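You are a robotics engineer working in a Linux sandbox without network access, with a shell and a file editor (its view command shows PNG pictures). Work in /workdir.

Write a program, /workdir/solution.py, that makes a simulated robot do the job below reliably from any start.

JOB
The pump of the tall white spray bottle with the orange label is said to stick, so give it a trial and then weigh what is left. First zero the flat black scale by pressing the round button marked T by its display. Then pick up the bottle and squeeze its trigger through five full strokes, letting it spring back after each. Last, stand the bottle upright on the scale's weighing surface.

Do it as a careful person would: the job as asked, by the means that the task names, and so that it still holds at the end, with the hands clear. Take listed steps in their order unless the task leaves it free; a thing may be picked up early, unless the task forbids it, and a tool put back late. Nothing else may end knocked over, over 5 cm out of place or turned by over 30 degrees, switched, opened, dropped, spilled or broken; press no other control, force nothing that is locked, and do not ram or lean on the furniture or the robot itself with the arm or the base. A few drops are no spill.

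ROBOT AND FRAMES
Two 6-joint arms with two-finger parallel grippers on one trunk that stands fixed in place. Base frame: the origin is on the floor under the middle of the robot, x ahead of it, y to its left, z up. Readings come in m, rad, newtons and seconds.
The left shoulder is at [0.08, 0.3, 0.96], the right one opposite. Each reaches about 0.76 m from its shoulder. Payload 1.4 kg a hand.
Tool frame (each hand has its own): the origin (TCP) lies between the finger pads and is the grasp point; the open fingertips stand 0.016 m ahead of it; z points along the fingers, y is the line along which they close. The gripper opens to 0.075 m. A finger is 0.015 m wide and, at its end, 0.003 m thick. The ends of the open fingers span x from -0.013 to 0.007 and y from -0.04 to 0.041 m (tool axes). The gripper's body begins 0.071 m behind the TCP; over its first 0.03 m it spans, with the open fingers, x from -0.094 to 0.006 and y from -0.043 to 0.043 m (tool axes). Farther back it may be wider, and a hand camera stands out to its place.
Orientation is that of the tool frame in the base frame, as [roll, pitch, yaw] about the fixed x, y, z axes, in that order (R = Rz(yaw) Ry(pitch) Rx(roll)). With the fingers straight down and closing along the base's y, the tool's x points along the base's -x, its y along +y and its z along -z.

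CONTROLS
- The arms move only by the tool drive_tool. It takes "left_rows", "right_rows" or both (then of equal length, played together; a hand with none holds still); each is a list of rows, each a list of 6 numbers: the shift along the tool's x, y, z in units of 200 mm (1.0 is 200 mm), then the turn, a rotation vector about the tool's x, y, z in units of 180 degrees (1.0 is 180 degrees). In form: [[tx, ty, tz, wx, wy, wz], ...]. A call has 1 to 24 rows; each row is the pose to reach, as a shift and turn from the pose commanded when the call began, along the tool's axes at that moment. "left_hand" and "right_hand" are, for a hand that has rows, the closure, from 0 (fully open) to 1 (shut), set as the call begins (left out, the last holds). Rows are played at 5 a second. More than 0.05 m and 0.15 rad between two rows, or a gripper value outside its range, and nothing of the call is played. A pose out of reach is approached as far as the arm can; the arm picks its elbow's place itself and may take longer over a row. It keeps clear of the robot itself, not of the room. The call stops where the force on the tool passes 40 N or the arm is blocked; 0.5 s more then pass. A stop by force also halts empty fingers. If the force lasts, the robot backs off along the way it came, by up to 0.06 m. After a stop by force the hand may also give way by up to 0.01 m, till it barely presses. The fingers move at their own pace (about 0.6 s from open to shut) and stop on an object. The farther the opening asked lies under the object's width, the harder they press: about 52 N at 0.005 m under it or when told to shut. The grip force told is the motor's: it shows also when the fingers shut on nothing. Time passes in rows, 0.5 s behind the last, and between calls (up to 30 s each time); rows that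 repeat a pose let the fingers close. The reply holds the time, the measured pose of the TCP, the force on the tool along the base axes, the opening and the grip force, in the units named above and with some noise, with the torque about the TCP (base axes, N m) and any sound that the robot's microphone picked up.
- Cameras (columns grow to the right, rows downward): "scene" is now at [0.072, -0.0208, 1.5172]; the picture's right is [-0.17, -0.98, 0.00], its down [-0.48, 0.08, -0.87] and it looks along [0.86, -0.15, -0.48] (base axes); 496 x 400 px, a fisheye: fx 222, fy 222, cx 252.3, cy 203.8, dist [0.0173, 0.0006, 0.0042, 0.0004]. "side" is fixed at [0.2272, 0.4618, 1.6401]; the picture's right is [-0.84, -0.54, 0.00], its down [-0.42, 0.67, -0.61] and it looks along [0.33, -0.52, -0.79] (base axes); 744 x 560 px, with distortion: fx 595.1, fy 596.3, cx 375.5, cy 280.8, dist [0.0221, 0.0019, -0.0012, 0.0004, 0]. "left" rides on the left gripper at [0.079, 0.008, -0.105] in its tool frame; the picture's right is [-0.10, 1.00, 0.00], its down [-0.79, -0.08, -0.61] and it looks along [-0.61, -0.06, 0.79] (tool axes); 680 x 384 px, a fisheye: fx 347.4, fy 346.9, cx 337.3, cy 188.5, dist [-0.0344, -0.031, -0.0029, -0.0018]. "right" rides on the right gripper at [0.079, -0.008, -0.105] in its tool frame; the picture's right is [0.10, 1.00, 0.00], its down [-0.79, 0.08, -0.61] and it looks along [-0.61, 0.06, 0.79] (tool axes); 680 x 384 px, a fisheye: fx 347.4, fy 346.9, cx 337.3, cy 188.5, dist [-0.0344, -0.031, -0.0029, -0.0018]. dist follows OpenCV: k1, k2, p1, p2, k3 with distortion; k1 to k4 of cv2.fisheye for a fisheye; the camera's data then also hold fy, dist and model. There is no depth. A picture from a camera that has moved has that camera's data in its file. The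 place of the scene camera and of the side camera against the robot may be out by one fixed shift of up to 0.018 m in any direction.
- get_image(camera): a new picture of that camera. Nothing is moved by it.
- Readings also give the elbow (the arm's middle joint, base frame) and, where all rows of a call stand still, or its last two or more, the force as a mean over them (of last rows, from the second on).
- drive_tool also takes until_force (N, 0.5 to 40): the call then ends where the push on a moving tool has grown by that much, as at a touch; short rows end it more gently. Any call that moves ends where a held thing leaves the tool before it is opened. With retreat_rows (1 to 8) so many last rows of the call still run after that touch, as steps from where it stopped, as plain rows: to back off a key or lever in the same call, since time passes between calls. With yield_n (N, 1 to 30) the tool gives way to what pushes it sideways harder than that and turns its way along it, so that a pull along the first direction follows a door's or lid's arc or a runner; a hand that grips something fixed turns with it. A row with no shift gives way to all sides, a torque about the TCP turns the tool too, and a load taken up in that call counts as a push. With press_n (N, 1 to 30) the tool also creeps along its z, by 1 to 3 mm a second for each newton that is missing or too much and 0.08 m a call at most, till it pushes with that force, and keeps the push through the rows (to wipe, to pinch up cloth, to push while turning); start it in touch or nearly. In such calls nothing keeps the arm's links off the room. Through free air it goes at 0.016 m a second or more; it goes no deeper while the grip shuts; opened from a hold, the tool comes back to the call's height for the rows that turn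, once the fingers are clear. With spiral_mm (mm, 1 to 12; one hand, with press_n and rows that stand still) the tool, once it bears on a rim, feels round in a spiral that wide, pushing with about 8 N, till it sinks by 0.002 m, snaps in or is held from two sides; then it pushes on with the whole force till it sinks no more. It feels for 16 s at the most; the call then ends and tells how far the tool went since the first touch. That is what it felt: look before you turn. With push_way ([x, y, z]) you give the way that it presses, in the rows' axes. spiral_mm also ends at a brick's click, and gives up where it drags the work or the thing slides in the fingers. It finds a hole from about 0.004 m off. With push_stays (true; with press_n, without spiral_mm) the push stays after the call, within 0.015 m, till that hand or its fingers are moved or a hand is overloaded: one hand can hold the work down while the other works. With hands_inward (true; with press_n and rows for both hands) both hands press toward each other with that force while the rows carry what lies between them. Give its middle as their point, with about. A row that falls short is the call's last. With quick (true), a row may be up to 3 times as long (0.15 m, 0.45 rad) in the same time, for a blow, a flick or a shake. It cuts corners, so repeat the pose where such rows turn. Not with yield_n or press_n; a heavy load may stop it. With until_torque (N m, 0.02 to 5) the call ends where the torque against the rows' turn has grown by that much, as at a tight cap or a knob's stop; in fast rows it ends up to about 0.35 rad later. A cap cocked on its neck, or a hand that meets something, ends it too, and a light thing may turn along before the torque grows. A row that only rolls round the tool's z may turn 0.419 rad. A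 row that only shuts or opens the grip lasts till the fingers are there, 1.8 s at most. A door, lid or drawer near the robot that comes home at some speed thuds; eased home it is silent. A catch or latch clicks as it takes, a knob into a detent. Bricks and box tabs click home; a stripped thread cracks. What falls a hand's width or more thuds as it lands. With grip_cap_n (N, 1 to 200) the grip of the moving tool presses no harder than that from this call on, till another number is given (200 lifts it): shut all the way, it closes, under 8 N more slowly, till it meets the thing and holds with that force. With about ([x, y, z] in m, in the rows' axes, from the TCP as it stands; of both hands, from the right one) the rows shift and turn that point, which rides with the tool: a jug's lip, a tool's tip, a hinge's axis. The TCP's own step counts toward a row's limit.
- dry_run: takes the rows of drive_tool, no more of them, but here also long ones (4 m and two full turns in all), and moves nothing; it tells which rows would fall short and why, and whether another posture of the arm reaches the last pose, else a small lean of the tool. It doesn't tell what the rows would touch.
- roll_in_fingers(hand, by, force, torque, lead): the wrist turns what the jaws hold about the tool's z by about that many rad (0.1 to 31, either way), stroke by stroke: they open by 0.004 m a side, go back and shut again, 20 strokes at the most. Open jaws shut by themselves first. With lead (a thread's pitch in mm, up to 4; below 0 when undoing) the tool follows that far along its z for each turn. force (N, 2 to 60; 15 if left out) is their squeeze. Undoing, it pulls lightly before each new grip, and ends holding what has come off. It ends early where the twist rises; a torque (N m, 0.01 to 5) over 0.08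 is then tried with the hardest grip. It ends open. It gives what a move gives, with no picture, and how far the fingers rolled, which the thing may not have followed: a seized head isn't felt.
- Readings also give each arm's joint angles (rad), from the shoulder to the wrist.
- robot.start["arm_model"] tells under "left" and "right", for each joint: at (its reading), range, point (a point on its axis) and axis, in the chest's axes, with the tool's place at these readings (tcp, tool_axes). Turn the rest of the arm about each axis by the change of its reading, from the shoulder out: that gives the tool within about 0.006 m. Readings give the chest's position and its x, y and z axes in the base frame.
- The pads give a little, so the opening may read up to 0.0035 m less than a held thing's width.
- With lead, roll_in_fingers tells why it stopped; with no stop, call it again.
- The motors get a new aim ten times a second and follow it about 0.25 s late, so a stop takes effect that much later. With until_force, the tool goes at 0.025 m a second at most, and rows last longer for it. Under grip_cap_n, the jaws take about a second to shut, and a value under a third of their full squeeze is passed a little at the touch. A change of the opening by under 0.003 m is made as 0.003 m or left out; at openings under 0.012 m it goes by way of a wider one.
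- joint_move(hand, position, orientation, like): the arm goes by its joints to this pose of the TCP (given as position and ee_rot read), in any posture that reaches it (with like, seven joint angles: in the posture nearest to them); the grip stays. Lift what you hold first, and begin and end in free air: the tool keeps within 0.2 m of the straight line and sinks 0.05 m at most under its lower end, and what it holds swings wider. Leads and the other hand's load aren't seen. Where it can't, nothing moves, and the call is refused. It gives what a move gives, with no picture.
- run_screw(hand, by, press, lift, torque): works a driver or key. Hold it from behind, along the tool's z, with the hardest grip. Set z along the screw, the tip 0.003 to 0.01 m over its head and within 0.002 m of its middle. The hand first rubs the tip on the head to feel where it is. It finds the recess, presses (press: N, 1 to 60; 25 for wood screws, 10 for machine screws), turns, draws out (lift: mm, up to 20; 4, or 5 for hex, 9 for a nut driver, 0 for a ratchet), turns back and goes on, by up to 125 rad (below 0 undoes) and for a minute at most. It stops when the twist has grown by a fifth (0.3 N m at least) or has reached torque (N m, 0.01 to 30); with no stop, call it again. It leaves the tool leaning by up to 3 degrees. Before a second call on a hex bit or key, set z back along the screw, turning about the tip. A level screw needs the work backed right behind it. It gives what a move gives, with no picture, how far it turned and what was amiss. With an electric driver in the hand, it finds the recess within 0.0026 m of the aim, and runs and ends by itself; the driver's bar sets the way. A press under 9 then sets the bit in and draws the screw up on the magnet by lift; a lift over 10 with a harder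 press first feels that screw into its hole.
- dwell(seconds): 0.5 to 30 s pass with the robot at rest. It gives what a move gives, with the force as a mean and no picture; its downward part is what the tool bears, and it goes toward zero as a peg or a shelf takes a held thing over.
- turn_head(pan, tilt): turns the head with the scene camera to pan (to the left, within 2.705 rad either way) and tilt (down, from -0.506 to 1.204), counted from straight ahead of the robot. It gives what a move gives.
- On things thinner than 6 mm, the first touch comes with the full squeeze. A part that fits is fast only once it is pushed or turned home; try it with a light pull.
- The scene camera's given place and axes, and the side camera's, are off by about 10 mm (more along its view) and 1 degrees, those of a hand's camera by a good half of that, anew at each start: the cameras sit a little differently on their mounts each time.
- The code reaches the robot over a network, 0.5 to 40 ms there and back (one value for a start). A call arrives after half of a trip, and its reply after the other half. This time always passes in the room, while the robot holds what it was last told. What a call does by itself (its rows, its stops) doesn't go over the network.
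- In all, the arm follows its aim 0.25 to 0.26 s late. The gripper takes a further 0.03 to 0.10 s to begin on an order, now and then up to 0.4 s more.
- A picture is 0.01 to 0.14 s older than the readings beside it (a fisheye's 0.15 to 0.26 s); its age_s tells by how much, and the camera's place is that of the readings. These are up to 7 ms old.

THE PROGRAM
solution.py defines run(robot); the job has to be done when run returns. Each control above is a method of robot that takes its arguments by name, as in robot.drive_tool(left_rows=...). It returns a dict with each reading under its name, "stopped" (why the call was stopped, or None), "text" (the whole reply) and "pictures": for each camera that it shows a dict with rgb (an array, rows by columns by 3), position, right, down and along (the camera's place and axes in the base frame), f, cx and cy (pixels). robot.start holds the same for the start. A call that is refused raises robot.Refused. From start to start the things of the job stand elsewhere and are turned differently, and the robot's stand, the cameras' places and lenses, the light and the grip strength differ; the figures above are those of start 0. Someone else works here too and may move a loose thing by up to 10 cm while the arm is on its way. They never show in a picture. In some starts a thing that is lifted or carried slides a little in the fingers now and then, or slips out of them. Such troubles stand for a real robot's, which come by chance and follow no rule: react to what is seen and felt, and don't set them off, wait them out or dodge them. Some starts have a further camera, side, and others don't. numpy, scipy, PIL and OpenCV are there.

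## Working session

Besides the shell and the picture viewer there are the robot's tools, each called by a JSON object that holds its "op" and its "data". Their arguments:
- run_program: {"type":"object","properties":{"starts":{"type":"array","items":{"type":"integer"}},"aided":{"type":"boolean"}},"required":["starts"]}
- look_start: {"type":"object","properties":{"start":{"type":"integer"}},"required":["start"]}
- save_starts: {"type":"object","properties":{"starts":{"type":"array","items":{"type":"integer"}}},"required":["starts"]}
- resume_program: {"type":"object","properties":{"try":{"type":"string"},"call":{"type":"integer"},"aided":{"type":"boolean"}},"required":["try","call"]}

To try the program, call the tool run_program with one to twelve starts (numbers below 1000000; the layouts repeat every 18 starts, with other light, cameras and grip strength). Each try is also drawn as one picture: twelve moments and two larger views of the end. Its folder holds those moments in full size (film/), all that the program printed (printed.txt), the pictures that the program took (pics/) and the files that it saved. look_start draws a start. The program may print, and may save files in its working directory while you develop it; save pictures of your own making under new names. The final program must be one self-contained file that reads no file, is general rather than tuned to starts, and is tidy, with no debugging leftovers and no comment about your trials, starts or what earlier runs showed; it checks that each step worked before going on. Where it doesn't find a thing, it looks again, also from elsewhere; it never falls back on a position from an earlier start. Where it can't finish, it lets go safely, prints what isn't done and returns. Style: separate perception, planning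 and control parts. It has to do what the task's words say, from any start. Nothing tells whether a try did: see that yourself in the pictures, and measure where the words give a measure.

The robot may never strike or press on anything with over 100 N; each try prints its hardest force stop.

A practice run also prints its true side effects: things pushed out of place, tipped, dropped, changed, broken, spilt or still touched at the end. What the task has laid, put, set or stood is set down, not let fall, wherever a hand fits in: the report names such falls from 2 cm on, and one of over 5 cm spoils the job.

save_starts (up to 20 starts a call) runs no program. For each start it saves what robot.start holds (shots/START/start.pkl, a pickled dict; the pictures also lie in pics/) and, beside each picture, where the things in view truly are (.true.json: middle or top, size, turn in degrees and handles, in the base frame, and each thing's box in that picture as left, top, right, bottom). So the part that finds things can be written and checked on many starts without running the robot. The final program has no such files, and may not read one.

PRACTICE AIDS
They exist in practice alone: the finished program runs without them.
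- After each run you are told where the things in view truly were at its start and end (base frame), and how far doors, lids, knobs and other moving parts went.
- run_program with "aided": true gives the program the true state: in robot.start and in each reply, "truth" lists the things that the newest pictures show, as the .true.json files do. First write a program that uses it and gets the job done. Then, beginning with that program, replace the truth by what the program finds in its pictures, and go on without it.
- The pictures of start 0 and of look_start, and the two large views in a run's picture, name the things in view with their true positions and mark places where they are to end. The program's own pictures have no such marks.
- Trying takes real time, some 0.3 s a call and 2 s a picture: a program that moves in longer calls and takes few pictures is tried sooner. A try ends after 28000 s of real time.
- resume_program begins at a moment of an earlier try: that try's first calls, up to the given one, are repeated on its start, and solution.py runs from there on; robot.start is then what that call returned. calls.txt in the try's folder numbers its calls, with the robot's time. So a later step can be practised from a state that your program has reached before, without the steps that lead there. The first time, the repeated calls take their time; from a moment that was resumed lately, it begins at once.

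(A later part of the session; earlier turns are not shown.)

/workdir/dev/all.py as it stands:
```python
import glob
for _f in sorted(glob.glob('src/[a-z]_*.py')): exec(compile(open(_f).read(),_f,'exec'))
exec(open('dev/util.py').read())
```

```bash
cd /workdir && cat src/f_plan.py; cat dev/e4.py dev/dbg.py dev/build.sh dev/lg.sh
```

```text
# ======================================================================== planning

class Arm:
    """Kinematics of one arm, in the base frame."""
    ELBOW = 2
    STIFFNESS = np.array([80, 80, 80, 10, 10, 10])      # N m per rad

    def __init__(self, model, chest):
        self.used = [i for i, axis in enumerate(model["axis"]) if np.linalg.norm(axis) > 0.5]
        self.at, self.limits = np.array(model["at"])[self.used], np.array(model["range"])[self.used]
        self.points = apply(chest, np.array(model["point"])[self.used])
        self.axes = unit(np.array(model["axis"])[self.used]) @ chest[:3, :3].T
        self.tool = chest @ pose(model["tcp"], Rotation.from_matrix(np.transpose(model["tool_axes"])).as_matrix())
        self.shoulder = self.points[1]
        upper, fore = np.diff(self.points[1:4], axis=0)
        self.straight = self.at[self.ELBOW] - np.arccos(unit(upper) @ unit(fore))

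    def forward(self, angles):
        """The tool's pose, its change with each joint (6 x 6), and a point on each joint."""
        T, points, axes = np.eye(4), [], []
        for point, axis, R in zip(self.points, self.axes, turn(self.axes * (angles - self.at)[:, None])):
            points.append(apply(T, point))
            axes.append(T[:3, :3] @ axis)
            T = T @ pose(point - R @ point, R)
        T = T @ self.tool
        return T, np.c_[np.cross(axes, T[:3, 3] - points), axes].T, np.array(points)

    def solve(self, target, angles):
        """Joint angles for a pose, sought from these, and by how much they miss it."""
        weights = np.repeat([1, 0.2], 3)
        for _ in range(25):
            T, J, _ = self.forward(angles)
            error = weights * np.r_[target[:3, 3] - T[:3, 3], turn_vector(target[:3, :3] @ T[:3, :3].T)]
            if np.linalg.norm(error) < 2e-5:
                break
            J = J * weights[:, None]
            step = np.linalg.solve(J.T @ J + 2e-5 * np.eye(6), J.T @ error)
            angles = np.clip(angles + step * min(1, 0.5 / abs(step).max()), *self.limits.T)
        return angles, np.linalg.norm(error)

    def ease(self, target):
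        """How easily a pose is reached: the least leeway of the joints in rad, below 0 if it is out of reach."""
        angles, miss = self.solve(target, self.at)
        leeway = min(np.min(abs(self.limits - angles[:, None])), 0.5 * (angles[self.ELBOW] - self.straight))
        return leeway if miss < 5e-4 else -miss

    def effort(self, angles, lift):
        """How far the joints' aims must lead them for the tool to push upward with this force."""
        return self.forward(angles)[1][2] * lift / self.STIFFNESS

    def heading_to(self, point):
        return heading_of(point - self.shoulder)


# Balls that cover a hand with shut fingers: x, y, z in the tool frame, and radius.
HAND_BALLS = np.array([(0, 0, 4, 14), (-15, 0, -22, 27), (-18, -38, -62, 30), (-18, 38, -62, 30), (-68, -38, -62, 30),
                       (-68, 38, -62, 30), (-44, 0, -110, 50), (-60, 0, -170, 60), (-44, 0, -240, 50),
                       (30, 0, -105, 22), (82, 0, -108, 28)]) / 1000
FINGERTIP = np.array([0.005, 0, 0.015])
WIDEST = 0.075


def backed(tool, distance):
    return tool @ pose((0, 0, -distance))


def clearance(tool, bottle):
    """Gap between a hand and the bottle."""
    surface = apply(bottle, BOTTLE.solid.rows[::20, :3])
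    gaps = np.linalg.norm(apply(tool, HAND_BALLS[:, :3])[:, None] - surface, axis=2)
    return np.min(gaps - HAND_BALLS[:, 3:])


class Grasp:
    """A level grasp in the bottle's frame: where, from which side, the opening before it and the width held."""

    def __init__(self, point, heading, opening, width, most_skew, pitch=0.0, skew=0.0):
        self.point, self.heading, self.opening, self.width = np.array(point), heading, opening, width
        self.most_skew, self.pitch, self.skew = most_skew, pitch, skew
        self.tool = pose(point, hand_axes(heading + skew, pitch))
        self.cost = 0.6 * abs(skew) + 0.3 * abs(pitch)

    def variants(self, skewed=True):
        """The grasp with the fingers raised a little, which reaches farther, and turned aside."""
        return [Grasp(self.point, self.heading, self.opening, self.width, 0, rad(pitch), part * self.most_skew)
                for part in ((0, -0.5, 0.5, -1, 1) if skewed else (0,)) for pitch in (0, -10)]

    def merit(self, arm, bottle):
        return comfort(arm.ease(bottle @ self.tool)) - self.cost


HEAD_REAR = Grasp((-0.005, 0, 0.254), 0.0, WIDEST, 0.022, rad(20))
HEAD_FRONT = Grasp((0.013, 0, 0.255), np.pi, WIDEST, 0.022, rad(20))
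COLLAR_RIGHT = Grasp((0, -0.004, 0.198), np.pi / 2, 0.050, 0.032, rad(12))
COLLAR_LEFT = Grasp((0, 0.004, 0.198), -np.pi / 2, 0.050, 0.032, rad(12))
GRASPS = HEAD_REAR, HEAD_FRONT, COLLAR_RIGHT, COLLAR_LEFT
TRIGGER_PINCH = Grasp((0.0145, -0.005, 0.198), np.pi / 2, WIDEST, 0.052, 0)
PUMPING_HEIGHT = 0.07


def comfort(ease):
    """A merit of up to 1 for the leeway of an arm's joints."""
    return np.tanh(ease / 0.3) if ease > 0 else ease - 0.5


def best_variant(arm, grasp, bottle, skewed=True):
    return max(((variant.merit(arm, bottle), variant) for variant in grasp.variants(skewed)), key=lambda way: way[0])


def pumping_merit(holder, pumper, place):
    """How well one arm can lift the bottle from a place by its head, and the other then work its trigger."""
    raised = shifted(place, PUMPING_HEIGHT * UP)
    return min(best_variant(holder, HEAD_REAR, raised, False)[0], TRIGGER_PINCH.merit(pumper, raised))


def plan_work_place(holder, pumper, spots, bottle):
    """Where on the bench, and which way round, the bottle is best pumped."""
    spots = spots[np.argsort(np.linalg.norm(spots - bottle[:3, 3], axis=1))]
    tried, ways = [], []
    for spot in spots:
        if len(tried) < 40 and all(np.linalg.norm(spot - other) > 0.028 for other in tried):
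            tried.append(spot)
            place = upright(spot, holder.heading_to(spot))
            ways.append((pumping_merit(holder, pumper, place) - 0.5 * np.linalg.norm(spot - bottle[:3, 3]), place))
    return max(ways, key=lambda way: way[0])[1]


def plan_fetch(holder, arms, bottle, place):
    """The next step toward holding the bottle's head from the rear: merit, arm, grasp, and the pose to stand the
    bottle at for a new grasp, which is None if this grasp is the last."""
    step_cost = 0.15
    stands = [place @ upright((0, 0, 0), angle) for angle in rad(np.arange(0, 360, 10))]
    holds = {(arm, grasp): np.array([best_variant(arm, grasp, stand, False)[0] for stand in stands])
             for arm in arms for grasp in GRASPS}
    worth = holds[holder, HEAD_REAR]
    for _ in range(2):
        worth = np.max([worth] + [np.minimum(hold, np.minimum(hold, worth).max()) - step_cost
                                  for hold in holds.values()], 0)
    merit, variant = best_variant(holder, HEAD_REAR, bottle)
    ways = [(merit, holder, variant, None)]
    for (arm, grasp), hold in holds.items():
        merit, variant = best_variant(arm, grasp, bottle)
        best = np.argmax(np.minimum(hold, worth) + 0.1 * (hold + worth))
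        ways.append((min(merit, hold[best], worth[best]) - step_cost, arm, variant, stands[best]))
    return max(ways, key=lambda way: way[0])


def plan_standing(arm, scale, held):
    """The bottle's best pose on the scale's weighing surface, for an arm that holds it so."""
    places = [scale @ upright(SCALE.PAN, angle) for angle in rad(np.arange(-180, 180, 10))]
    return max(places, key=lambda place: comfort(arm.ease(shifted(place, 0.05 * UP) @ inverse(held))))


def pressing_pose(scale, heading, pitch, height=0.0):
    """The tool with its fingertip this high over the T button; `heading` counts from the scale's x."""
    axes = hand_axes(heading, pitch)
    return scale @ pose(SCALE.BUTTON + height * UP - axes @ FINGERTIP, axes)


def plan_press(arm, scale, bottle):
    """Merit, heading and pitch of the best way to put this arm's fingertip on the T button."""
    natural = arm.heading_to(apply(scale, SCALE.BUTTON)) - heading_of(scale[:3, 0])
    ways = []
    for aside in range(-30, 31, 10):
        for pitch in (55, 50, 46, 43, 40):
            way = natural + rad(aside), rad(pitch)
            tools = [pressing_pose(scale, *way, height) for height in (0, 0.04)]
            merit = min(comfort(arm.ease(tools[1])), min(clearance(tool, bottle) for tool in tools) / 0.05)
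            ways.append((merit - 0.001 * abs(aside) - 0.0007 * (55 - pitch) ** 2, *way))
    return max(ways)


def viewing_pose(point, heading, distance=0.2):
    """The tool where its camera shows all that stands around a point of the bench."""
    return pose(point + 0.21 * UP - distance * hand_axes(heading, 0)[:, 2], hand_axes(heading, rad(35)))


def divided(a, b, step, angle, timing=lambda s: s):
    """Poses from one pose to another, in steps that are on average no longer than these."""
    d = twist(inverse(a) @ b)
    count = max(1, int(np.ceil(max(np.linalg.norm(d[:3]) / step, np.linalg.norm(d[3:]) / angle))))
    return [a @ untwist(d * timing(s)) for s in np.arange(1, count + 1) / count]


def between(a, b, step, angle):
    """The same, setting off and arriving gently."""
    return divided(a, b, step / 1.5, angle / 1.5, lambda s: s * s * (3 - 2 * s))


def around(a, b, centre):
    """Way points from one tool pose to another that keep their distance from an upright axis."""
    first, last = a[:3, 3] - centre, b[:3, 3] - centre
    sweep = wrap(heading_of(last) - heading_of(first))
    back = upright(centre, -sweep) @ pose(-centre) @ b
    count = int(abs(sweep) / rad(25)) + 1
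    return [upright(centre, s * sweep) @ pose(-centre) @ a @ untwist(s * twist(inverse(a) @ back))
            for s in np.arange(1, count + 1) / count]
def level(T): return upright(T[:3,3],heading_of(T[:3,0]))
def run(robot):
    rig=Rig(robot); L,R=rig.hands
    for h in rig.hands: h.move(h.rest)
    for h in rig.hands: h.calibrate()
    rig.face(np.array([0.65,-0.05,0.9]))
    v=rig.look(); s=search_scale(v,(0.78,0.86,0.94)); shot(v,SCALE,s,'scale')
    b=search_bottle(v,s.pose[2,3]-0.018)[0]; shot(v,BOTTLE,b,'bottle')
    S,B=level(s.pose),level(b.pose)
    m,*way=plan_press(L.arm,S,B); say('press',m,dg(way))
    sig=[0.02]*3+[rad(3)]*3
    T=pressing_pose(S,*way,0.06); T=shifted(T,-0.05*unit(T[:3,2]*[1,1,0]))
    L.move(T,opening=0); L.settle(T,0.01)
    for hgt,slack in((0.03,0.04),(0.012,0.015),(0.003,0.006),(None,0.004)):
        v=L.look(); f=locate(v,SCALE,S,sig,slack); shot(v,SCALE,f,'scale'); S=f.pose
        say('tip',mm(apply(inverse(S)@L.pose,FINGERTIP)-SCALE.BUTTON))
        if hgt: L.settle(pressing_pose(S,*way,hgt),0.002)
    def seen():
        v=L.look(); f=locate(v,SCALE,S,sig,0.005); shot(v,SCALE,f,'scale')
        say('tip',mm(apply(inverse(f.pose)@L.pose,FINGERTIP)-SCALE.BUTTON))
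    trim=L.trim
    for n in (3,6,10,16):
        L.play([pressing_pose(S,*way,0)]*4,lift=-n,trim=trim); seen()
    L.play([pressing_pose(S,*way,0)]*5,lift=0,trim=trim)
    L.move(pressing_pose(S,*way,0.04),pace=Hand.CAREFUL,trim=trim); seen()
    L.move(shifted(L.pose,[-0.05,0,0.05]),L.rest,opening=WIDEST)
    sigb=[0.02]*3+[rad(3),rad(3),rad(10)]
    R.move(viewing_pose(B[:3,3],R.arm.heading_to(B[:3,3])))
    v=R.look(); f=locate(v,BOTTLE,B,sigb,0.04,rad(np.arange(0,360,45))); shot(v,BOTTLE,f,'survey'); B=f.pose
    if f.match<0.25: return
    opts=[(min(R.arm.ease(B@g.tool),0.3)-0.2*abs(g.skew)-0.1*abs(g.pitch),g) for G in(HEAD_REAR,HEAD_FRONT,NECK_LEFT,NECK_RIGHT) for g in G.variants()]
    m,g=max(opts,key=lambda o:o[0]); say('grasp',m,dg([g.heading,g.skew,g.pitch]))
    for dz in ((0,) if g.opening>0.06 else (0,-0.008,0.007)):
        tool=shifted(g.tool,dz*UP)
        R.move(*around(R.pose,backed(B@tool,0.12),B[:3,3]),opening=g.opening)
        for d,slack in((0.055,0.025),(0.02,0.012),(0,0.006),(None,0.005)):
            v=R.look(); f=locate(v,BOTTLE,B,sigb,slack); shot(v,BOTTLE,f,'bottle'); B=f.pose
            say('tcp in bottle',mm((inverse(B)@R.pose)[:3,3]),dg(turn_vector((inverse(B@tool)@R.pose)[:3,:3])))
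            if d is not None: R.settle(backed(B@tool,d))
        def held():
            nonlocal G
            v=R.look(); f=locate(v,BOTTLE,R.pose@G,sigb,0.02); shot(v,BOTTLE,f,'held'); G=inverse(R.pose)@f.pose
            say('tcp in bottle',mm(inverse(G)[:3,3]),dg(turn_vector((inverse(tool)@inverse(G))[:3,:3])))
        G=inverse(R.pose)@B
        R.grip(0); held(); z0=R.pose; trim=R.trim
        R.play([z0]*4,lift=4); 
        R.settle(shifted(z0,0.012*UP),0.004); held()
        R.settle(shifted(z0,0.04*UP),0.004); R.weigh(); held()
        T=B@inverse(G)
        R.settle(shifted(T,0.005*UP),0.003); held()
        R.play([T]*5,lift=-1,trim=trim); R.play([T]*2,lift=0,trim=trim); held()
        R.grip(g.opening); R.move(backed(R.pose,0.1),pace=Hand.CAREFUL)
        v=R.look(); f=locate(v,BOTTLE,B,sigb,0.02); shot(v,BOTTLE,f,'after'); B=f.pose
import pickle as _pk, time as _tm
_LOG=[]; _F=open('log.txt','w'); _NP=[0]
np.set_printoptions(precision=4,suppress=True,linewidth=200)
def say(*a): print(*a,file=_F,flush=True)
def mm(v): return '['+' '.join(f'{1000*x:.1f}' for x in v)+']'
def dg(v): return '['+' '.join(f'{np.degrees(x):.1f}' for x in np.atleast_1d(v))+']'
def log(kind,name=None,**k):
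    if kind!='play': say(kind,name,k or '')
    if kind=='play':
        r=_R.last; e=k['got'][:3,3]-k['target'][:3,3]; o=k['options']
        say(f"  #{_R.n} t={r['t']:.1f} {name[0]} n={k['rows']} p={mm(k['got'][:3,3])} e={mm(e)} {dg(turn_vector(k['got'][:3,:3]@k['target'][:3,:3].T))} F={r[name+'_ft_force']} o={1000*r[name+'_opening']:.1f} g={r[name+'_grip_force']} {o or ''} {r['stopped'] or ''}",*[l for l in r['text'].split('\n') if 'hear' in l.lower() or 'short' in l.lower()])
def shot(view,model,fit,txt=''):
    z=1.5; im=cv2.resize(np.clip(view.rgb,0,255).astype(np.uint8)[...,::-1],None,fx=z,fy=z,interpolation=cv2.INTER_CUBIC)
    pts,px,ac,k,l=outline_in(view,model,fit.pose)
    col={1:(0,255,0),2:(255,0,255),3:(255,255,0),4:(0,200,0)}
    for p,kk in zip(px,k): cv2.circle(im,tuple(np.round(((p+.5)*z-.5)*8).astype(int)),7,col[kk],-1,cv2.LINE_AA,3)
    if im.shape[1]>900: im=im[::-1,::-1].copy()
    t=f'#{_R.n} {txt} {fit.match:.2f}'; cv2.putText(im,t,(3,18),0,0.6,(0,0,0),4); cv2.putText(im,t,(3,18),0,0.6,(0,255,255),1)
    cv2.imwrite(f'fit_{_R.n:03d}_{txt.split(" ")[0]}.jpg',im,[cv2.IMWRITE_JPEG_QUALITY,85])
    T=fit.pose; say(f"  #{_R.n} SEE {txt} match={fit.match:.2f} sup={fit.support:.0f} pivot={mm(apply(T,model.pivot))} up={dg(T[:2,2])} head={dg(heading_of(T[:3,0]))}",*[f"TRUE {t['centre']} yaw {(t['yaw']+360)%360-180:.0f} tilt {t['tilt']} foot {t['foot_top_z'][0]}" for t in _R.all[-1][2].get('truth',[]) if t['name']=='spray bottle' and model is BOTTLE])
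class _Spy:
    def __init__(s,robot): s.r=robot; s.start=robot.start; s.Refused=robot.Refused; s.n=0; s.last=robot.start; s.all=[]
    def __getattr__(s,k):
        f=getattr(s.r,k)
        def g(**a):
            s.n+=1; rep=f(**a)
            if 't' in rep: s.last=rep
            s.all.append((k,a,{x:y for x,y in rep.items() if x!='pictures'}))
            return rep
        return g
_run=run
def run(robot):
    global _R
    _R=_Spy(robot); t=_tm.process_time()
    try: _run(_R)
    finally:
        _pk.dump(_R.all,open('calls.pkl','wb')); print(f'calls {_R.n} t={_R.last["t"]:.0f} cpu={_tm.process_time()-t:.0f}')
#!/bin/bash
# build.sh [final | extra-file]
cd /workdir
python3 - "$@" <<'P'
import sys,glob
a=sys.argv[1:]
parts=[open(f).read().strip('\n') for f in sorted(glob.glob('src/[a-z]_*.py'))]
s='\n\n\n'.join(parts)+'\n'
if a and a[0]=='final': s=''.join(l for l in s.splitlines(True) if '#DBG' not in l)
else: s+='\n'+''.join(open(f).read() for f in a)+'\n'+open('dev/dbg.py').read()
compile(s,'solution.py','exec'); open('solution.py','w').write(s)
P
#!/bin/bash
# lg.sh dir from to : compact log
awk -v a=$2 -v b=$3 '{ if (match($1,/^#[0-9]+/)) n=substr($1,2)+0; if (n>=a && n<=b) print }' /workdir/runs/$1/log.txt | sed -E 's/^ +//; s/ t=[0-9.]+//; s/ n=[0-9]+//; s/ +$//; s/, /,/g; s/  +/ /g' | cut -c1-${4:-200}
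```

View /workdir/start0/pics/000_side.png

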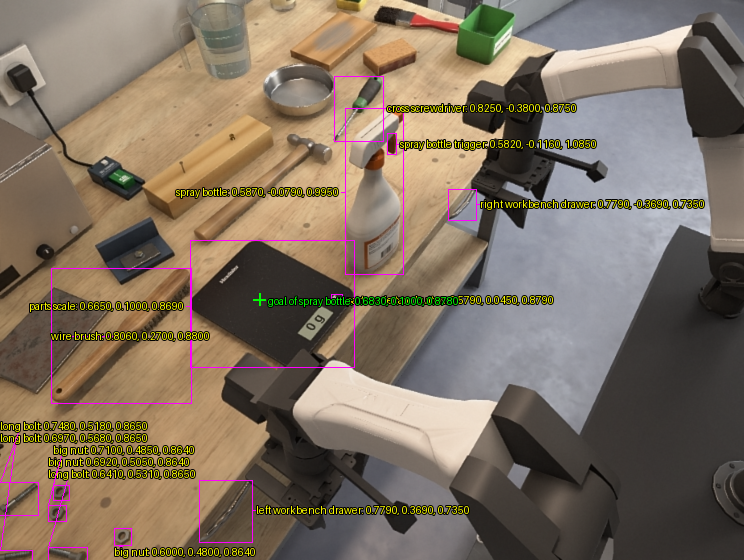

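```bash
cd /workdir && ls runs runs/005_start0 && dev/lg.sh 005_start0 1 75 230 && cat dev/t9.py dev/util.py && cat shots/0/pics/000_scene.true.json | head -c 2500
```

```text
runs:
002_start2
003_start0
003_start17
003_start3
003_start4
003_start5
003_start9
004_start0
004_start7
005_start0
005_start7

runs/005_start0:
calls.pkl
calls.txt
film
film.png
fit_006_bottle.jpg
fit_006_scale.jpg
fit_008_scale.jpg
fit_011_scale.jpg
fit_016_scale.jpg
fit_020_scale.jpg
fit_022_scale.jpg
fit_024_scale.jpg
fit_026_scale.jpg
fit_028_scale.jpg
fit_031_scale.jpg
fit_034_survey.jpg
fit_036_bottle.jpg
fit_040_bottle.jpg
fit_043_bottle.jpg
fit_046_bottle.jpg
fit_048_held.jpg
fit_054_held.jpg
fit_057_held.jpg
fit_060_held.jpg
fit_063_held.jpg
fit_066_after.jpg
fit_068_bottle.jpg
fit_072_bottle.jpg
fit_075_bottle.jpg
fit_077_bottle.jpg
fit_079_held.jpg
fit_085_held.jpg
fit_090_held.jpg
fit_095_held.jpg
fit_098_held.jpg
fit_101_after.jpg
fit_103_bottle.jpg
fit_106_bottle.jpg
fit_110_bottle.jpg
fit_113_bottle.jpg
fit_115_held.jpg
fit_121_held.jpg
fit_124_held.jpg
fit_129_held.jpg
fit_132_held.jpg
fit_135_after.jpg
log.txt
pics
printed.txt
solution.py
#1 l p=[329.4 299.7 1050.4] e=[-0.6 -0.2 0.3] [-0.2 0.5 -0.2] F=[1.1,0.2,2.0] o=74.9 g=0.0 lift=0.0 trim=[0.2 -0.3 0.5 -0.7 0.4 0.1]
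#2 r p=[330.1 -300.5 1049.8] e=[0.1 -0.4 -0.3] [-0.0 0.4 0.0] F=[1.0,-1.5,2.0] o=74.9 g=0.1 lift=0.0 trim=[0.2 -0.4 0.4 -0.4 0.1 0.0]
#6 SEE scale match=0.76 sup=218 pivot=[582.8 37.2 875.2] up=[-0.3 0.1] head=[0.3]
#6 SEE bottle match=0.43 sup=161 pivot=[589.4 -84.8 1056.6] up=[0.1 0.2] head=[-96.1] TRUE [0.587,-0.079,0.995] yaw -98 tilt 0 foot 0.86
press 0.4624973355453026 [-57.9 43.0]
#7 l p=[553.0 85.6 952.2] e=[1.1 -0.2 2.9] [0.1 -0.8 0.9] F=[-5.6,1.3,-2.2] o=0.0 g=40.4 lift=0.0 trim=[-0.0 0.5 -0.5 0.7 -0.6 -0.7]
#8 SEE scale match=0.79 sup=698 pivot=[578.2 43.6 868.4] up=[3.9 0.5] head=[0.2]
tip [-25.5 35.1 68.7]
#9 l p=[578.4 53.9 912.8] e=[1.2 3.5 0.4] [0.2 -0.5 -0.5] F=[-7.3,3.1,-1.1] o=0.0 g=40.1 lift=0.0 trim=[0.3 0.6 -0.5 0.5 -0.4 0.4]
#10 l p=[576.2 50.5 912.8] e=[-1.0 0.1 0.4] [0.0 0.1 -0.3] F=[-3.0,0.7,-0.5] o=0.0 g=39.8 lift=0.0 trim=[0.3 0.7 -0.6 0.2 -0.2 0.7]
#11 SEE scale match=0.68 sup=1065 pivot=[579.9 44.9 871.7] up=[4.0 0.8] head=[-0.1]
tip [-2.6 -1.3 26.9]
#12 l p=[578.7 49.8 902.6] e=[1.0 -1.8 4.8] [-0.1 0.1 -0.1] F=[2.9,-1.5,2.3] o=0.0 g=39.9 lift=0.0 trim=[0.2 0.4 1.1 -1.1 -0.1 0.6]
#13 l p=[576.5 50.6 896.1] e=[-1.2 -1.0 -1.7] [-0.0 0.3 -0.0] F=[1.6,0.2,1.3] o=0.0 g=40.1 lift=0.0 trim=[0.1 0.3 0.9 -1.1 -0.1 0.4]
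#14 l p=[576.4 50.6 893.9] e=[-1.3 -1.0 -3.9] [0.0 0.2 -0.1] F=[2.1,0.2,1.8] o=0.0 g=40.3 lift=0.0 trim=[-0.0 0.2 0.3 -0.5 -0.1 0.3]
#15 l p=[576.2 51.6 894.1] e=[-1.5 -0.0 -3.7] [0.1 0.5 0.0] F=[-5.3,1.7,-1.2] o=0.0 g=40.3 lift=0.0 trim=[-0.1 -0.0 0.1 -0.5 -0.1 0.2]
#16 SEE scale match=0.60 sup=1192 pivot=[581.5 46.8 872.5] up=[4.2 0.8] head=[-0.1]
tip [-3.0 -1.9 7.2]
#17 l p=[578.9 52.6 894.4] e=[0.1 -0.9 4.8] [-0.2 -0.2 0.2] F=[-2.4,1.3,0.6] o=0.0 g=40.5 lift=0.0 trim=[-0.2 0.4 0.2 -0.7 -0.1 -0.2]
#18 l p=[580.3 52.8 893.3] e=[1.5 -0.7 3.7] [-0.2 -0.7 -0.1] F=[-4.7,1.6,-0.5] o=0.0 g=40.1 lift=0.0 trim=[-0.2 0.8 0.1 -0.2 -0.2 -0.1]
#19 l p=[580.2 53.5 890.5] e=[1.4 0.0 0.9] [-0.1 -0.1 -0.1] F=[5.8,-2.8,2.1] o=0.0 g=40.2 lift=0.0 trim=[-0.1 0.6 0.6 -0.4 -0.0 -0.0]
#20 SEE scale match=0.58 sup=1148 pivot=[582.8 47.7 873.0] up=[4.0 0.8] head=[0.2]
tip [0.2 -0.9 3.5]
#21 l p=[582.5 53.4 886.6] e=[2.8 -0.9 -0.4] [-0.4 -0.9 -0.3] F=[-2.2,0.7,3.3] o=0.0 g=40.4 lift=-3.0 trim=[-0.0 0.4 0.3 0.8 0.3 0.2] heard: click
#22 SEE scale match=0.55 sup=1118 pivot=[581.9 48.5 871.6] up=[4.4 0.5] head=[0.3]
tip [3.7 -1.9 1.3]
#23 l p=[581.5 53.7 886.0] e=[1.8 -0.6 -1.0] [-0.1 -0.6 -0.1] F=[3.5,-0.3,6.6] o=0.0 g=39.9 lift=-6.0 trim=[-0.1 0.5 0.3 0.5 -0.1 0.1]
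#24 SEE scale match=0.55 sup=1114 pivot=[581.5 48.2 871.1] up=[4.3 0.3] head=[0.3]
tip [3.1 -1.1 1.2]
#25 l p=[582.7 54.7 884.4] e=[3.0 0.4 -2.6] [0.0 -0.9 -0.0] F=[0.6,-0.6,10.9] o=0.0 g=39.8 lift=-10.0 trim=[-0.0 0.4 -0.1 0.9 -0.2 0.2]
#26 SEE scale match=0.55 sup=1114 pivot=[581.1 49.5 869.6] up=[4.6 -0.0] head=[0.5]
tip [4.8 -1.4 1.2]
#27 l p=[584.0 54.5 881.6] e=[4.3 0.2 -5.4] [0.1 -1.2 0.1] F=[1.8,0.3,14.9] o=0.0 g=40.2 lift=-16.0 trim=[-0.1 0.2 -0.4 1.6 -0.3 0.2]
#28 SEE scale match=0.16 sup=335 pivot=[580.8 54.6 871.6] up=[4.2 0.4] head=[0.2]
tip [6.8 -6.6 -3.6]
#29 l p=[586.8 50.1 887.3] e=[7.1 -4.2 0.3] [-1.0 -2.1 -0.3] F=[-0.6,0.6,-0.9] o=0.0 g=40.1 lift=0.0 trim=[-0.2 0.3 0.1 2.7 0.3 -0.0]
#30 l p=[578.8 54.5 909.4] e=[-3.7 -0.4 -17.5] [0.4 1.6 -0.2] F=[-5.0,1.2,-3.6] o=0.0 g=39.6 lift=0.0 trim=[-0.2 -0.5 -0.8 0.4 0.1 -0.0]
#31 SEE scale match=0.68 sup=1192 pivot=[581.4 46.3 873.5] up=[4.0 0.8] head=[-0.0]
tip [-1.4 1.4 21.7]
#32 l p=[332.0 301.3 1062.1] e=[2.0 1.4 12.0] [0.3 -1.5 0.1] F=[1.9,1.0,2.7] o=74.9 g=0.0 0.075 lift=0.0 trim=[-0.0 -0.4 0.9 0.1 0.0 0.3]
#33 r p=[401.9 -167.0 1063.8] e=[-2.8 -3.9 -2.8] [0.0 0.1 -0.7] F=[-1.7,-1.5,-2.8] o=74.9 g=0.0 lift=0.0 trim=[0.4 0.5 -0.9 -0.3 -0.2 -0.3]
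#34 SEE survey match=0.48 sup=549 pivot=[582.0 -66.2 1076.0] up=[-1.8 -1.8] head=[-95.9] TRUE [0.587,-0.079,0.995] yaw -98 tilt 0 foot 0.86
grasp 0.3 [90.0 0.0 0.0]
#35 r p=[458.5 -48.9 1064.8] e=[-0.6 4.1 2.3] [0.1 0.0 0.8] F=[-1.7,-2.6,-0.2] o=50.2 g=0.0 0.05 lift=0.0 trim=[0.1 0.6 -0.4 -0.9 0.3 -0.4]
#36 SEE bottle match=0.54 sup=417 pivot=[586.8 -71.0 1071.7] up=[-0.0 -1.8] head=[-95.3] TRUE [0.587,-0.079,0.995] yaw -98 tilt 0 foot 0.86
tcp in bottle [-10.0 -129.8 192.5] [-0.2 -1.7 0.3]
#37 r p=[526.6 -63.7 1066.3] e=[-1.4 1.5 4.5] [0.1 -1.3 -0.3] F=[-3.6,-1.3,-0.5] o=50.2 g=0.0 lift=0.0 trim=[-0.4 0.5 -0.7 1.2 -0.5 0.7]
#38 r p=[528.3 -65.4 1059.0] e=[0.3 -0.2 -2.8] [0.0 0.6 -0.0] F=[-3.2,-1.4,-0.6] o=50.2 g=0.0 lift=0.0 trim=[-0.3 0.4 -0.5 0.5 -0.5 0.2]
#39 r p=[528.9 -65.1 1061.8] e=[0.9 0.1 -0.0] [0.1 0.1 -0.0] F=[-1.9,-0.4,0.4] o=50.2 g=0.1 lift=0.0 trim=[-0.3 0.3 -0.2 0.1 -0.4 0.0]
#40 SEE bottle match=0.54 sup=465 pivot=[587.1 -76.3 1071.0] up=[0.6 -1.5] head=[-95.0] TRUE [0.587,-0.079,0.995] yaw -98 tilt 0 foot 0.86
tcp in bottle [-5.8 -58.8 189.9] [0.3 -0.4 0.4]
#41 r p=[562.5 -74.0 1064.4] e=[-0.6 -0.1 3.1] [0.3 -0.5 0.1] F=[-3.3,-1.7,-0.9] o=50.2 g=0.0 lift=0.0 trim=[-0.3 0.6 -0.4 0.5 -0.4 0.1]
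#42 r p=[562.8 -73.6 1059.8] e=[-0.3 0.3 -1.5] [-0.1 0.2 0.0] F=[-2.8,-1.7,0.2] o=50.2 g=0.1 lift=0.0 trim=[-0.3 0.5 -0.4 0.3 -0.4 -0.0]
#43 SEE bottle match=0.52 sup=483 pivot=[586.9 -78.1 1070.2] up=[0.1 -1.4] head=[-95.0] TRUE [0.587,-0.079,0.995] yaw -98 tilt 0 foot 0.86
tcp in bottle [-2.1 -24.3 189.5] [-0.0 0.6 -0.0]
#44 r p=[584.2 -78.9 1058.8] e=[1.3 -1.4 -1.4] [-0.1 0.3 -0.2] F=[-2.0,-0.1,-1.0] o=50.2 g=0.0 lift=0.0 trim=[-0.1 0.3 -0.1 -0.1 -0.4 -0.1]
#45 r p=[584.2 -77.7 1058.9] e=[1.3 -0.2 -1.3] [-0.1 0.3 0.2] F=[-1.4,0.3,-0.4] o=50.2 g=0.0 lift=0.0 trim=[0.1 0.2 0.1 -0.5 -0.0 -0.1]
#46 SEE bottle match=0.39 sup=344 pivot=[585.4 -78.8 1068.7] up=[0.5 -0.9] head=[-93.1] TRUE [0.587,-0.079,0.995] yaw -98 tilt 0 foot 0.86
tcp in bottle [-0.9 -1.2 190.2] [1.7 -0.1 0.4]
#47 r p=[584.2 -78.1 1058.9] e=[0.0 -0.4 0.0] [0.0 -0.0 -0.2] F=[0.4,-0.6,0.2] o=31.4 g=52.1 lift=0.0 trim=[0.1 0.1 0.1 -0.5 -0.2 -0.1]
#48 SEE held match=0.40 sup=277 pivot=[582.1 -77.7 1067.0] up=[-0.7 0.1] head=[-93.1] TRUE [0.587,-0.079,0.995] yaw -98 tilt 0 foot 0.86
tcp in bottle [0.3 2.1 191.9] [1.9 1.2 1.3]
#49 r p=[583.9 -77.8 1061.1] e=[-0.3 0.3 2.2] [0.1 -0.3 -0.0] F=[1.6,0.8,-3.2] o=31.4 g=51.4 lift=4.0 trim=[-0.0 0.3 0.1 -0.2 -0.3 0.1]
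#50 r p=[584.1 -77.3 1061.6] e=[-0.1 0.8 -9.3] [0.1 0.1 0.0] F=[-1.5,-1.2,-8.5] o=31.4 g=52.4 lift=4.0 trim=[-0.1 -0.5 -0.9 1.4 -0.4 -0.1]
#51 r p=[584.8 -77.0 1062.4] e=[0.6 1.1 -8.5] [-0.0 1.0 0.0] F=[-0.1,0.6,-10.1] o=31.4 g=51.2 lift=4.0 trim=[-0.1 -1.2 -1.0 0.9 -0.4 -0.7]
#52 r p=[584.2 -76.8 1063.0] e=[-0.0 1.3 -7.9] [-0.7 1.3 0.2] F=[2.2,1.3,-8.2] o=31.4 g=51.9 lift=4.0 trim=[-0.2 -1.7 -0.8 -0.4 -0.4 -0.9]
#53 r p=[584.9 -77.6 1063.8] e=[0.7 0.5 -7.1] [-0.9 1.3 0.3] F=[4.7,2.6,-8.2] o=31.4 g=52.0 lift=4.0 trim=[-0.1 -2.2 -0.6 -1.6 -0.0 -0.8]
#54 SEE held match=0.41 sup=277 pivot=[582.3 -77.2 1070.5] up=[-0.5 1.6] head=[-87.8] TRUE [0.587,-0.079,0.996] yaw -97 tilt 1 foot 0.859
tcp in bottle [0.3 2.5 193.2] [6.9 2.3 1.8]
#55 r p=[580.4 -80.0 1078.5] e=[-3.8 -1.9 -20.4] [-2.5 3.1 0.4] F=[0.7,0.2,-10.8] o=31.4 g=51.9 lift=4.0 trim=[-0.1 -2.3 -2.1 -3.7 0.2 -0.3]
#56 r p=[584.7 -78.2 1095.7] e=[0.5 -0.1 -3.2] [-0.9 0.7 0.4] F=[-2.4,-1.6,-10.9] o=31.4 g=52.7 lift=4.0 trim=[0.0 -2.4 -2.0 -4.4 0.7 0.2]
#57 SEE held match=0.41 sup=279 pivot=[583.3 -78.0 1104.3] up=[-1.2 0.9] head=[-92.0] TRUE [0.587,-0.079,1.027] yaw -97 tilt 1 foot 0.891
tcp in bottle [0.0 1.3 191.3] [2.6 2.4 1.2]
#58 r p=[585.4 -79.1 1094.4] e=[-1.2 -0.3 29.4] [1.5 -2.5 0.1] F=[0.0,0.5,-4.4] o=31.4 g=52.0 lift=8.2 trim=[-0.0 1.2 1.0 -0.0 0.9 0.2]
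#59 r p=[586.9 -78.1 1062.4] e=[0.3 0.7 -2.6] [0.2 -0.2 -0.3] F=[0.0,-1.0,-6.6] o=31.4 g=51.9 lift=8.2 trim=[-0.1 0.8 0.8 0.7 0.5 0.1]
#60 SEE held match=0.42 sup=288 pivot=[585.6 -78.1 1070.9] up=[0.5 -1.0] head=[-93.9] TRUE [0.588,-0.077,0.996] yaw -98 tilt 2 foot 0.859
tcp in bottle [0.1 1.4 191.5] [2.1 2.3 1.2]
#61 r p=[586.4 -75.8 1058.5] e=[-0.2 3.0 -1.5] [-0.5 0.3 0.5] F=[-4.0,-2.5,0.8] o=31.4 g=51.8 lift=-1.0 trim=[-0.2 -0.1 0.4 -0.9 0.1 0.2]
#62 r p=[586.6 -76.0 1059.1] e=[-0.0 2.8 -0.9] [-0.4 0.2 0.6] F=[-0.4,0.0,1.9] o=31.4 g=52.1 lift=0.0 trim=[-0.1 -0.1 0.3 -0.6 0.2 0.3]
#63 SEE held match=0.41 sup=285 pivot=[585.1 -75.8 1067.3] up=[0.7 -0.3] head=[-92.6] TRUE [0.588,-0.077,0.995] yaw -98 tilt 2 foot 0.86
tcp in bottle [0.2 1.6 191.8] [2.5 2.4 1.3]
#64 r p=[586.4 -75.5 1059.2] e=[-0.2 0.5 0.1] [0.0 -0.1 -0.1] F=[-1.4,0.8,1.4] o=50.5 g=0.0 0.05 lift=0.0 trim=[-0.2 -0.1 0.2 -0.3 0.1 0.4]
#65 r p=[490.0 -67.5 1062.6] e=[3.1 -0.9 -1.9] [0.2 0.0 -0.2] F=[3.1,1.7,-0.5] o=50.5 g=0.0 lift=0.0 trim=[0.2 -0.7 0.4 -0.0 0.3 0.2]
#66 SEE after match=0.49 sup=386 pivot=[581.8 -68.1 1070.9] up=[1.0 -1.7] head=[-94.4] TRUE [0.583,-0.075,0.995] yaw -99 tilt 0 foot 0.86
#67 r p=[458.7 -57.9 1054.1] e=[0.8 0.2 -1.2] [0.3 0.1 0.0] F=[4.0,2.6,0.6] o=50.5 g=0.0 0.05 lift=0.0 trim=[0.3 -0.8 0.5 -0.2 0.5 -0.3]
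#68 SEE bottle match=0.52 sup=386 pivot=[583.1 -66.9 1071.8] up=[0.0 -1.7] head=[-96.2] TRUE [0.583,-0.075,0.995] yaw -99 tilt 0 foot 0.86
tcp in bottle [5.0 -124.6 181.9] [-1.8 1.1 0.1]
#69 r p=[518.5 -59.7 1059.9] e=[-6.0 0.3 5.8] [0.5 -0.6 -0.1] F=[-3.4,-2.5,-0.6] o=50.5 g=0.1 lift=0.0 trim=[-0.3 0.4 -0.3 0.2 -0.3 -0.3]
#70 r p=[524.2 -60.8 1052.0] e=[-0.3 -0.8 -2.1] [-0.4 0.2 -0.3] F=[-3.7,-2.0,-1.1] o=50.5 g=0.0 lift=0.0 trim=[-0.4 0.2 -0.4 0.3 -0.6 0.0]
#71 r p=[524.3 -59.7 1052.2] e=[-0.2 0.3 -1.9] [-0.2 0.2 0.1] F=[-2.3,-1.6,-0.9] o=50.5 g=0.0 lift=0.0 trim=[-0.4 0.1 -0.5 0.3 -0.5 0.0]
#72 SEE bottle match=0.54 sup=471 pivot=[583.9 -72.5 1070.7] up=[0.5 -1.6] head=[-96.1] TRUE [0.583,-0.075,0.995] yaw -99 tilt 0 foot 0.86
tcp in bottle [-5.9 -60.4 180.6] [0.0 -0.3 -0.0]
#73 r p=[560.1 -70.4 1057.6] e=[0.2 -1.0 4.6] [0.2 -0.7 -0.0] F=[-4.8,-2.8,-0.6] o=50.5 g=0.0 lift=0.0 trim=[-0.3 0.4 -0.6 0.9 -0.5 0.4]
#74 r p=[560.0 -70.3 1053.5] e=[0.1 -0.9 0.5] [-0.2 0.0 -0.0] F=[-2.7,-1.4,-1.1] o=50.5 g=0.1 lift=0.0 trim=[-0.2 0.5 -0.6 0.9 -0.4 0.7]
#75 SEE bottle match=0.46 sup=396 pivot=[582.5 -74.1 1069.3] up=[0.4 -1.3] head=[-95.5] TRUE [0.583,-0.075,0.995] yaw -99 tilt 0 foot 0.86
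tcp in bottle [-1.3 -22.6 184.0] [0.6 0.1 0.0]
exec(open('dev/all.py').read())
nm=lambda g:{0:'REAR',180:'FRONT',90:'CR',-90:'CL'}[round(np.degrees(g.heading))]+f' sk{np.degrees(g.skew):.0f} p{np.degrees(g.pitch):.0f}'
for s in range(18):
    st=start(s); L,R=[Arm(st['arm_model'][h],pose(st['chest position'])) for h in('left','right')]
    c=np.array(things(s)['parts scale']['centre'])+[0,0,.009]; S=pose(c); B=true_bottle(s); t=time.time()
    m,h,p=plan_press(L,S,B); o=f'{s} press {m:.2f} h{np.degrees(h):.0f} p{np.degrees(p):.0f} e{L.ease(pressing_pose(S,h,p,.04)):.2f} c{clearance(pressing_pose(S,h,p),B):.3f}'
    g=level_grid(0.86,0.005).reshape(-1,3); sp=g[(g[:,0]>c[0]-.055)&(g[:,0]<max(B[0,3],c[0]-.015))&(g[:,1]<c[1]-.173)]
    P=plan_work_place(L,R,sp,B); o+=f' | {P[:2,3]} {np.degrees(heading_of(P[:3,0])):.0f} m{pumping_merit(L,R,P):.2f} | N{np.degrees(heading_of(B[:3,0])):.0f}'
    for k in range(4):
        m,arm,gr,stand=plan_fetch(L,(L,R),B,P); o+=f' {"L" if arm is L else "R"}:{nm(gr)} {m:.2f}'
        if stand is None: break
        B=stand; o+=f'>{np.degrees(heading_of(B[:3,0])):.0f}'
    F=plan_standing(L,S,inverse(gr.tool)); o+=f' | {np.degrees(heading_of(F[:3,0])):.0f} e{L.ease(shifted(F,.05*UP)@gr.tool):.2f}'
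    print(o,f'{time.time()-t:.0f}s')
import pickle,glob,json,sys,time,os
import numpy as np, cv2
np.set_printoptions(precision=3,suppress=True,linewidth=200)
def meas(rep,h): return pose(rep[h+'_position'],Rotation.from_euler('xyz',rep[h+'_ee_rot']).as_matrix())
def ldpic(f):
    p=json.load(open(f[:-4]+'.json')); p['rgb']=cv2.imread(f)[...,::-1].copy(); return p
def start(s): return pickle.load(open(f'shots/{s}/start.pkl','rb'))
def things(s):
    th={}
    for f in glob.glob(f'shots/{s%18}/pics/*.true.json'):
        for t in json.load(open(f))['things']: th[t['name']]=t
    return th
def true_bottle(s):
    th=things(s); b=th['spray bottle']; return upright([*b['centre'][:2],0.86],rad(b['yaw']+180))
def overlay(view,model,T,z=2,box=None,txt='',flip=False):
    im=cv2.resize(np.clip(view.rgb,0,255).astype(np.uint8)[...,::-1],None,fx=z,fy=z,interpolation=cv2.INTER_CUBIC)
    pts,px,ac,k,l=outline_in(view,model,T)
    col={1:(0,255,0),2:(255,0,255),3:(255,255,0),4:(0,200,0)}
    for p,kk in zip(px,k): cv2.circle(im,tuple(np.round(((p+.5)*z-.5)*8).astype(int)),8,col[kk],-1,cv2.LINE_AA,3)
    if box is not None:
        c=((px.max(0)+px.min(0))/2 if len(px) else np.array([340,190.]))*z
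        im=cv2.getRectSubPix(im,box,(float(round(c[0])),float(round(c[1]))))
    if flip: im=im[::-1,::-1].copy()
    cv2.putText(im,txt,(3,13),0,0.42,(0,0,0),3); cv2.putText(im,txt,(3,13),0,0.42,(0,255,255),1)
    return im
def sheet(ims,cols,f='v/a.png'):
    ims=list(ims)
    while len(ims)%cols: ims.append(ims[0]*0)
    cv2.imwrite(f,np.vstack([np.hstack(ims[i:i+cols]) for i in range(0,len(ims),cols)]))
NOM={h:untwist(np.mean([twist(inverse(meas(start(s),h))@View(start(s)['pictures'][h]).pose) for s in range(6)],0)) for h in('left','right')}
_M={}
def mount(d,h):
    if (d,h) not in _M: _M[d,h]=calibrate_mount(ldpic(f'{d}/pics/000_{h}.png'),NOM[h],0.075).pose
    return _M[d,h]
def handview(f,opening=0.075):
    h='left' if 'left' in f else 'right'; v=View(ldpic(f)); tool=v.pose@inverse(NOM[h])
    v.pose=tool@mount(f.split('/pics')[0],h); v.tool=tool; hide_gripper(v,tool,opening); v.name=f.replace('runs/','').replace('/pics','').replace('start','s')[:-4]; return v
class SideView(View):
    def __init__(s,p): super().__init__(p); s.free[:]=1
    def project(s,P):
        L=(np.asarray(P,float)-s.pose[:3,3])@s.pose[:3,:3]; x=L[...,0]/L[...,2];y=L[...,1]/L[...,2];r2=x*x+y*y;k=s.dist;g=1+r2*(k[0]+r2*k[1])
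        return np.stack([x*g+2*k[2]*x*y+k[3]*(r2+2*x*x),y*g+k[2]*(r2+2*y*y)+2*k[3]*x*y],-1)*s.focal+s.centre
    def rays(s,px): return unit(np.r_[(px-s.centre)/s.focal,1])@s.pose[:3,:3].T
{"time_s": 0.0, "things": [{"name": "parts scale tare button", "centre": [0.579, 0.045, 0.879], "handles": [[0.579, 0.045, 0.881]], "moves": "slides", "axis": [0.0, 0.0, -1.0], "now": -0.0, "shut_open": [0.0, 0.002]}, {"name": "spray bottle", "centre": [0.587, -0.079, 0.995], "size": [0.111, 0.058, 0.27], "yaw": 82.0, "tilt": 0, "foot_top_z": [0.86, 1.13], "box": [230, 233, 265, 298]}, {"name": "spray bottle trigger", "centre": [0.582, -0.116, 1.085], "handles": [[0.581, -0.123, 1.08]], "moves": "turns", "axis": [0.99, -0.13, 0.0], "pivot": [0.582, -0.112, 1.108], "now": -0.0, "shut_open": [0.0, 20.0]}, {"name": "parts scale pan", "top": [0.683, 0.1, 0.878], "size": [0.146, 0.14], "yaw": -90.0}, {"name": "big nut", "centre": [0.6, 0.48, 0.864], "size": [0.019, 0.016, 0.008], "yaw": -50.0, "tilt": 0, "foot_top_z": [0.86, 0.868]}, {"name": "parts scale", "centre": [0.665, 0.1, 0.869], "size": [0.17, 0.22, 0.018], "yaw": -90.0, "tilt": 0, "foot_top_z": [0.86, 0.878], "box": [171, 256, 222, 307]}, {"name": "long bolt", "centre": [0.641, 0.531, 0.865], "size": [0.045, 0.015, 0.013], "yaw": 20.0, "tilt": 3, "foot_top_z": [0.858, 0.873]}, {"name": "big nut", "centre": [0.692, 0.505, 0.864], "size": [0.019, 0.016, 0.008], "yaw": -70.0, "tilt": 0, "foot_top_z": [0.86, 0.868]}, {"name": "big nut", "centre": [0.71, 0.485, 0.864], "size": [0.019, 0.016, 0.008], "yaw": -90.0, "tilt": 0, "foot_top_z": [0.86, 0.868]}, {"name": "long bolt", "centre": [0.697, 0.568, 0.865], "size": [0.045, 0.015, 0.013], "yaw": -138.0, "tilt": 3, "foot_top_z": [0.858, 0.873]}, {"name": "right workbench drawer", "centre":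 [0.779, -0.369, 0.735], "handles": [[0.546, -0.369, 0.758]], "moves": "slides", "axis": [-1.0, 0.0, 0.0], "now": 0.0, "shut_open": [0.0, 0.544], "box": [231, 286, 365, 317]}, {"name": "wire brush", "centre": [0.806, 0.27, 0.88], "size": [0.266, 0.03, 0.04], "yaw": -88.0, "tilt": 0, "foot_top_z": [0.86, 0.9], "handles": [[0.803, 0.346, 0.893]], "box": [130, 247, 191, 264]}, {"name": "long bolt", "centre": [0.748, 0.518, 0.865], "size": [0.045, 0.015, 0.013], "yaw": -98.0, "tilt": 3, "foot_top_z": [0.858, 0.873]}, {"name": "left workbench drawer", "centre": [0.779, 0.369, 0.735], "handles": [[0.546, 0.369, 0.758]], "moves": "slides", "axis": [-1.0, 0.0, 0.0], "now": 0.0, "shut_open": [0.0, 0.544], "box": [78, 293, 228, 344]}, {"name": "vice jaw", "centre": [0.535, 0.7, 0.93], "moves": "slides", "axis": [-1.0, 0.0, 0.0], "now": 0.0, "shut_open": [0.0, 0.08], "box": [26, 267, 
```

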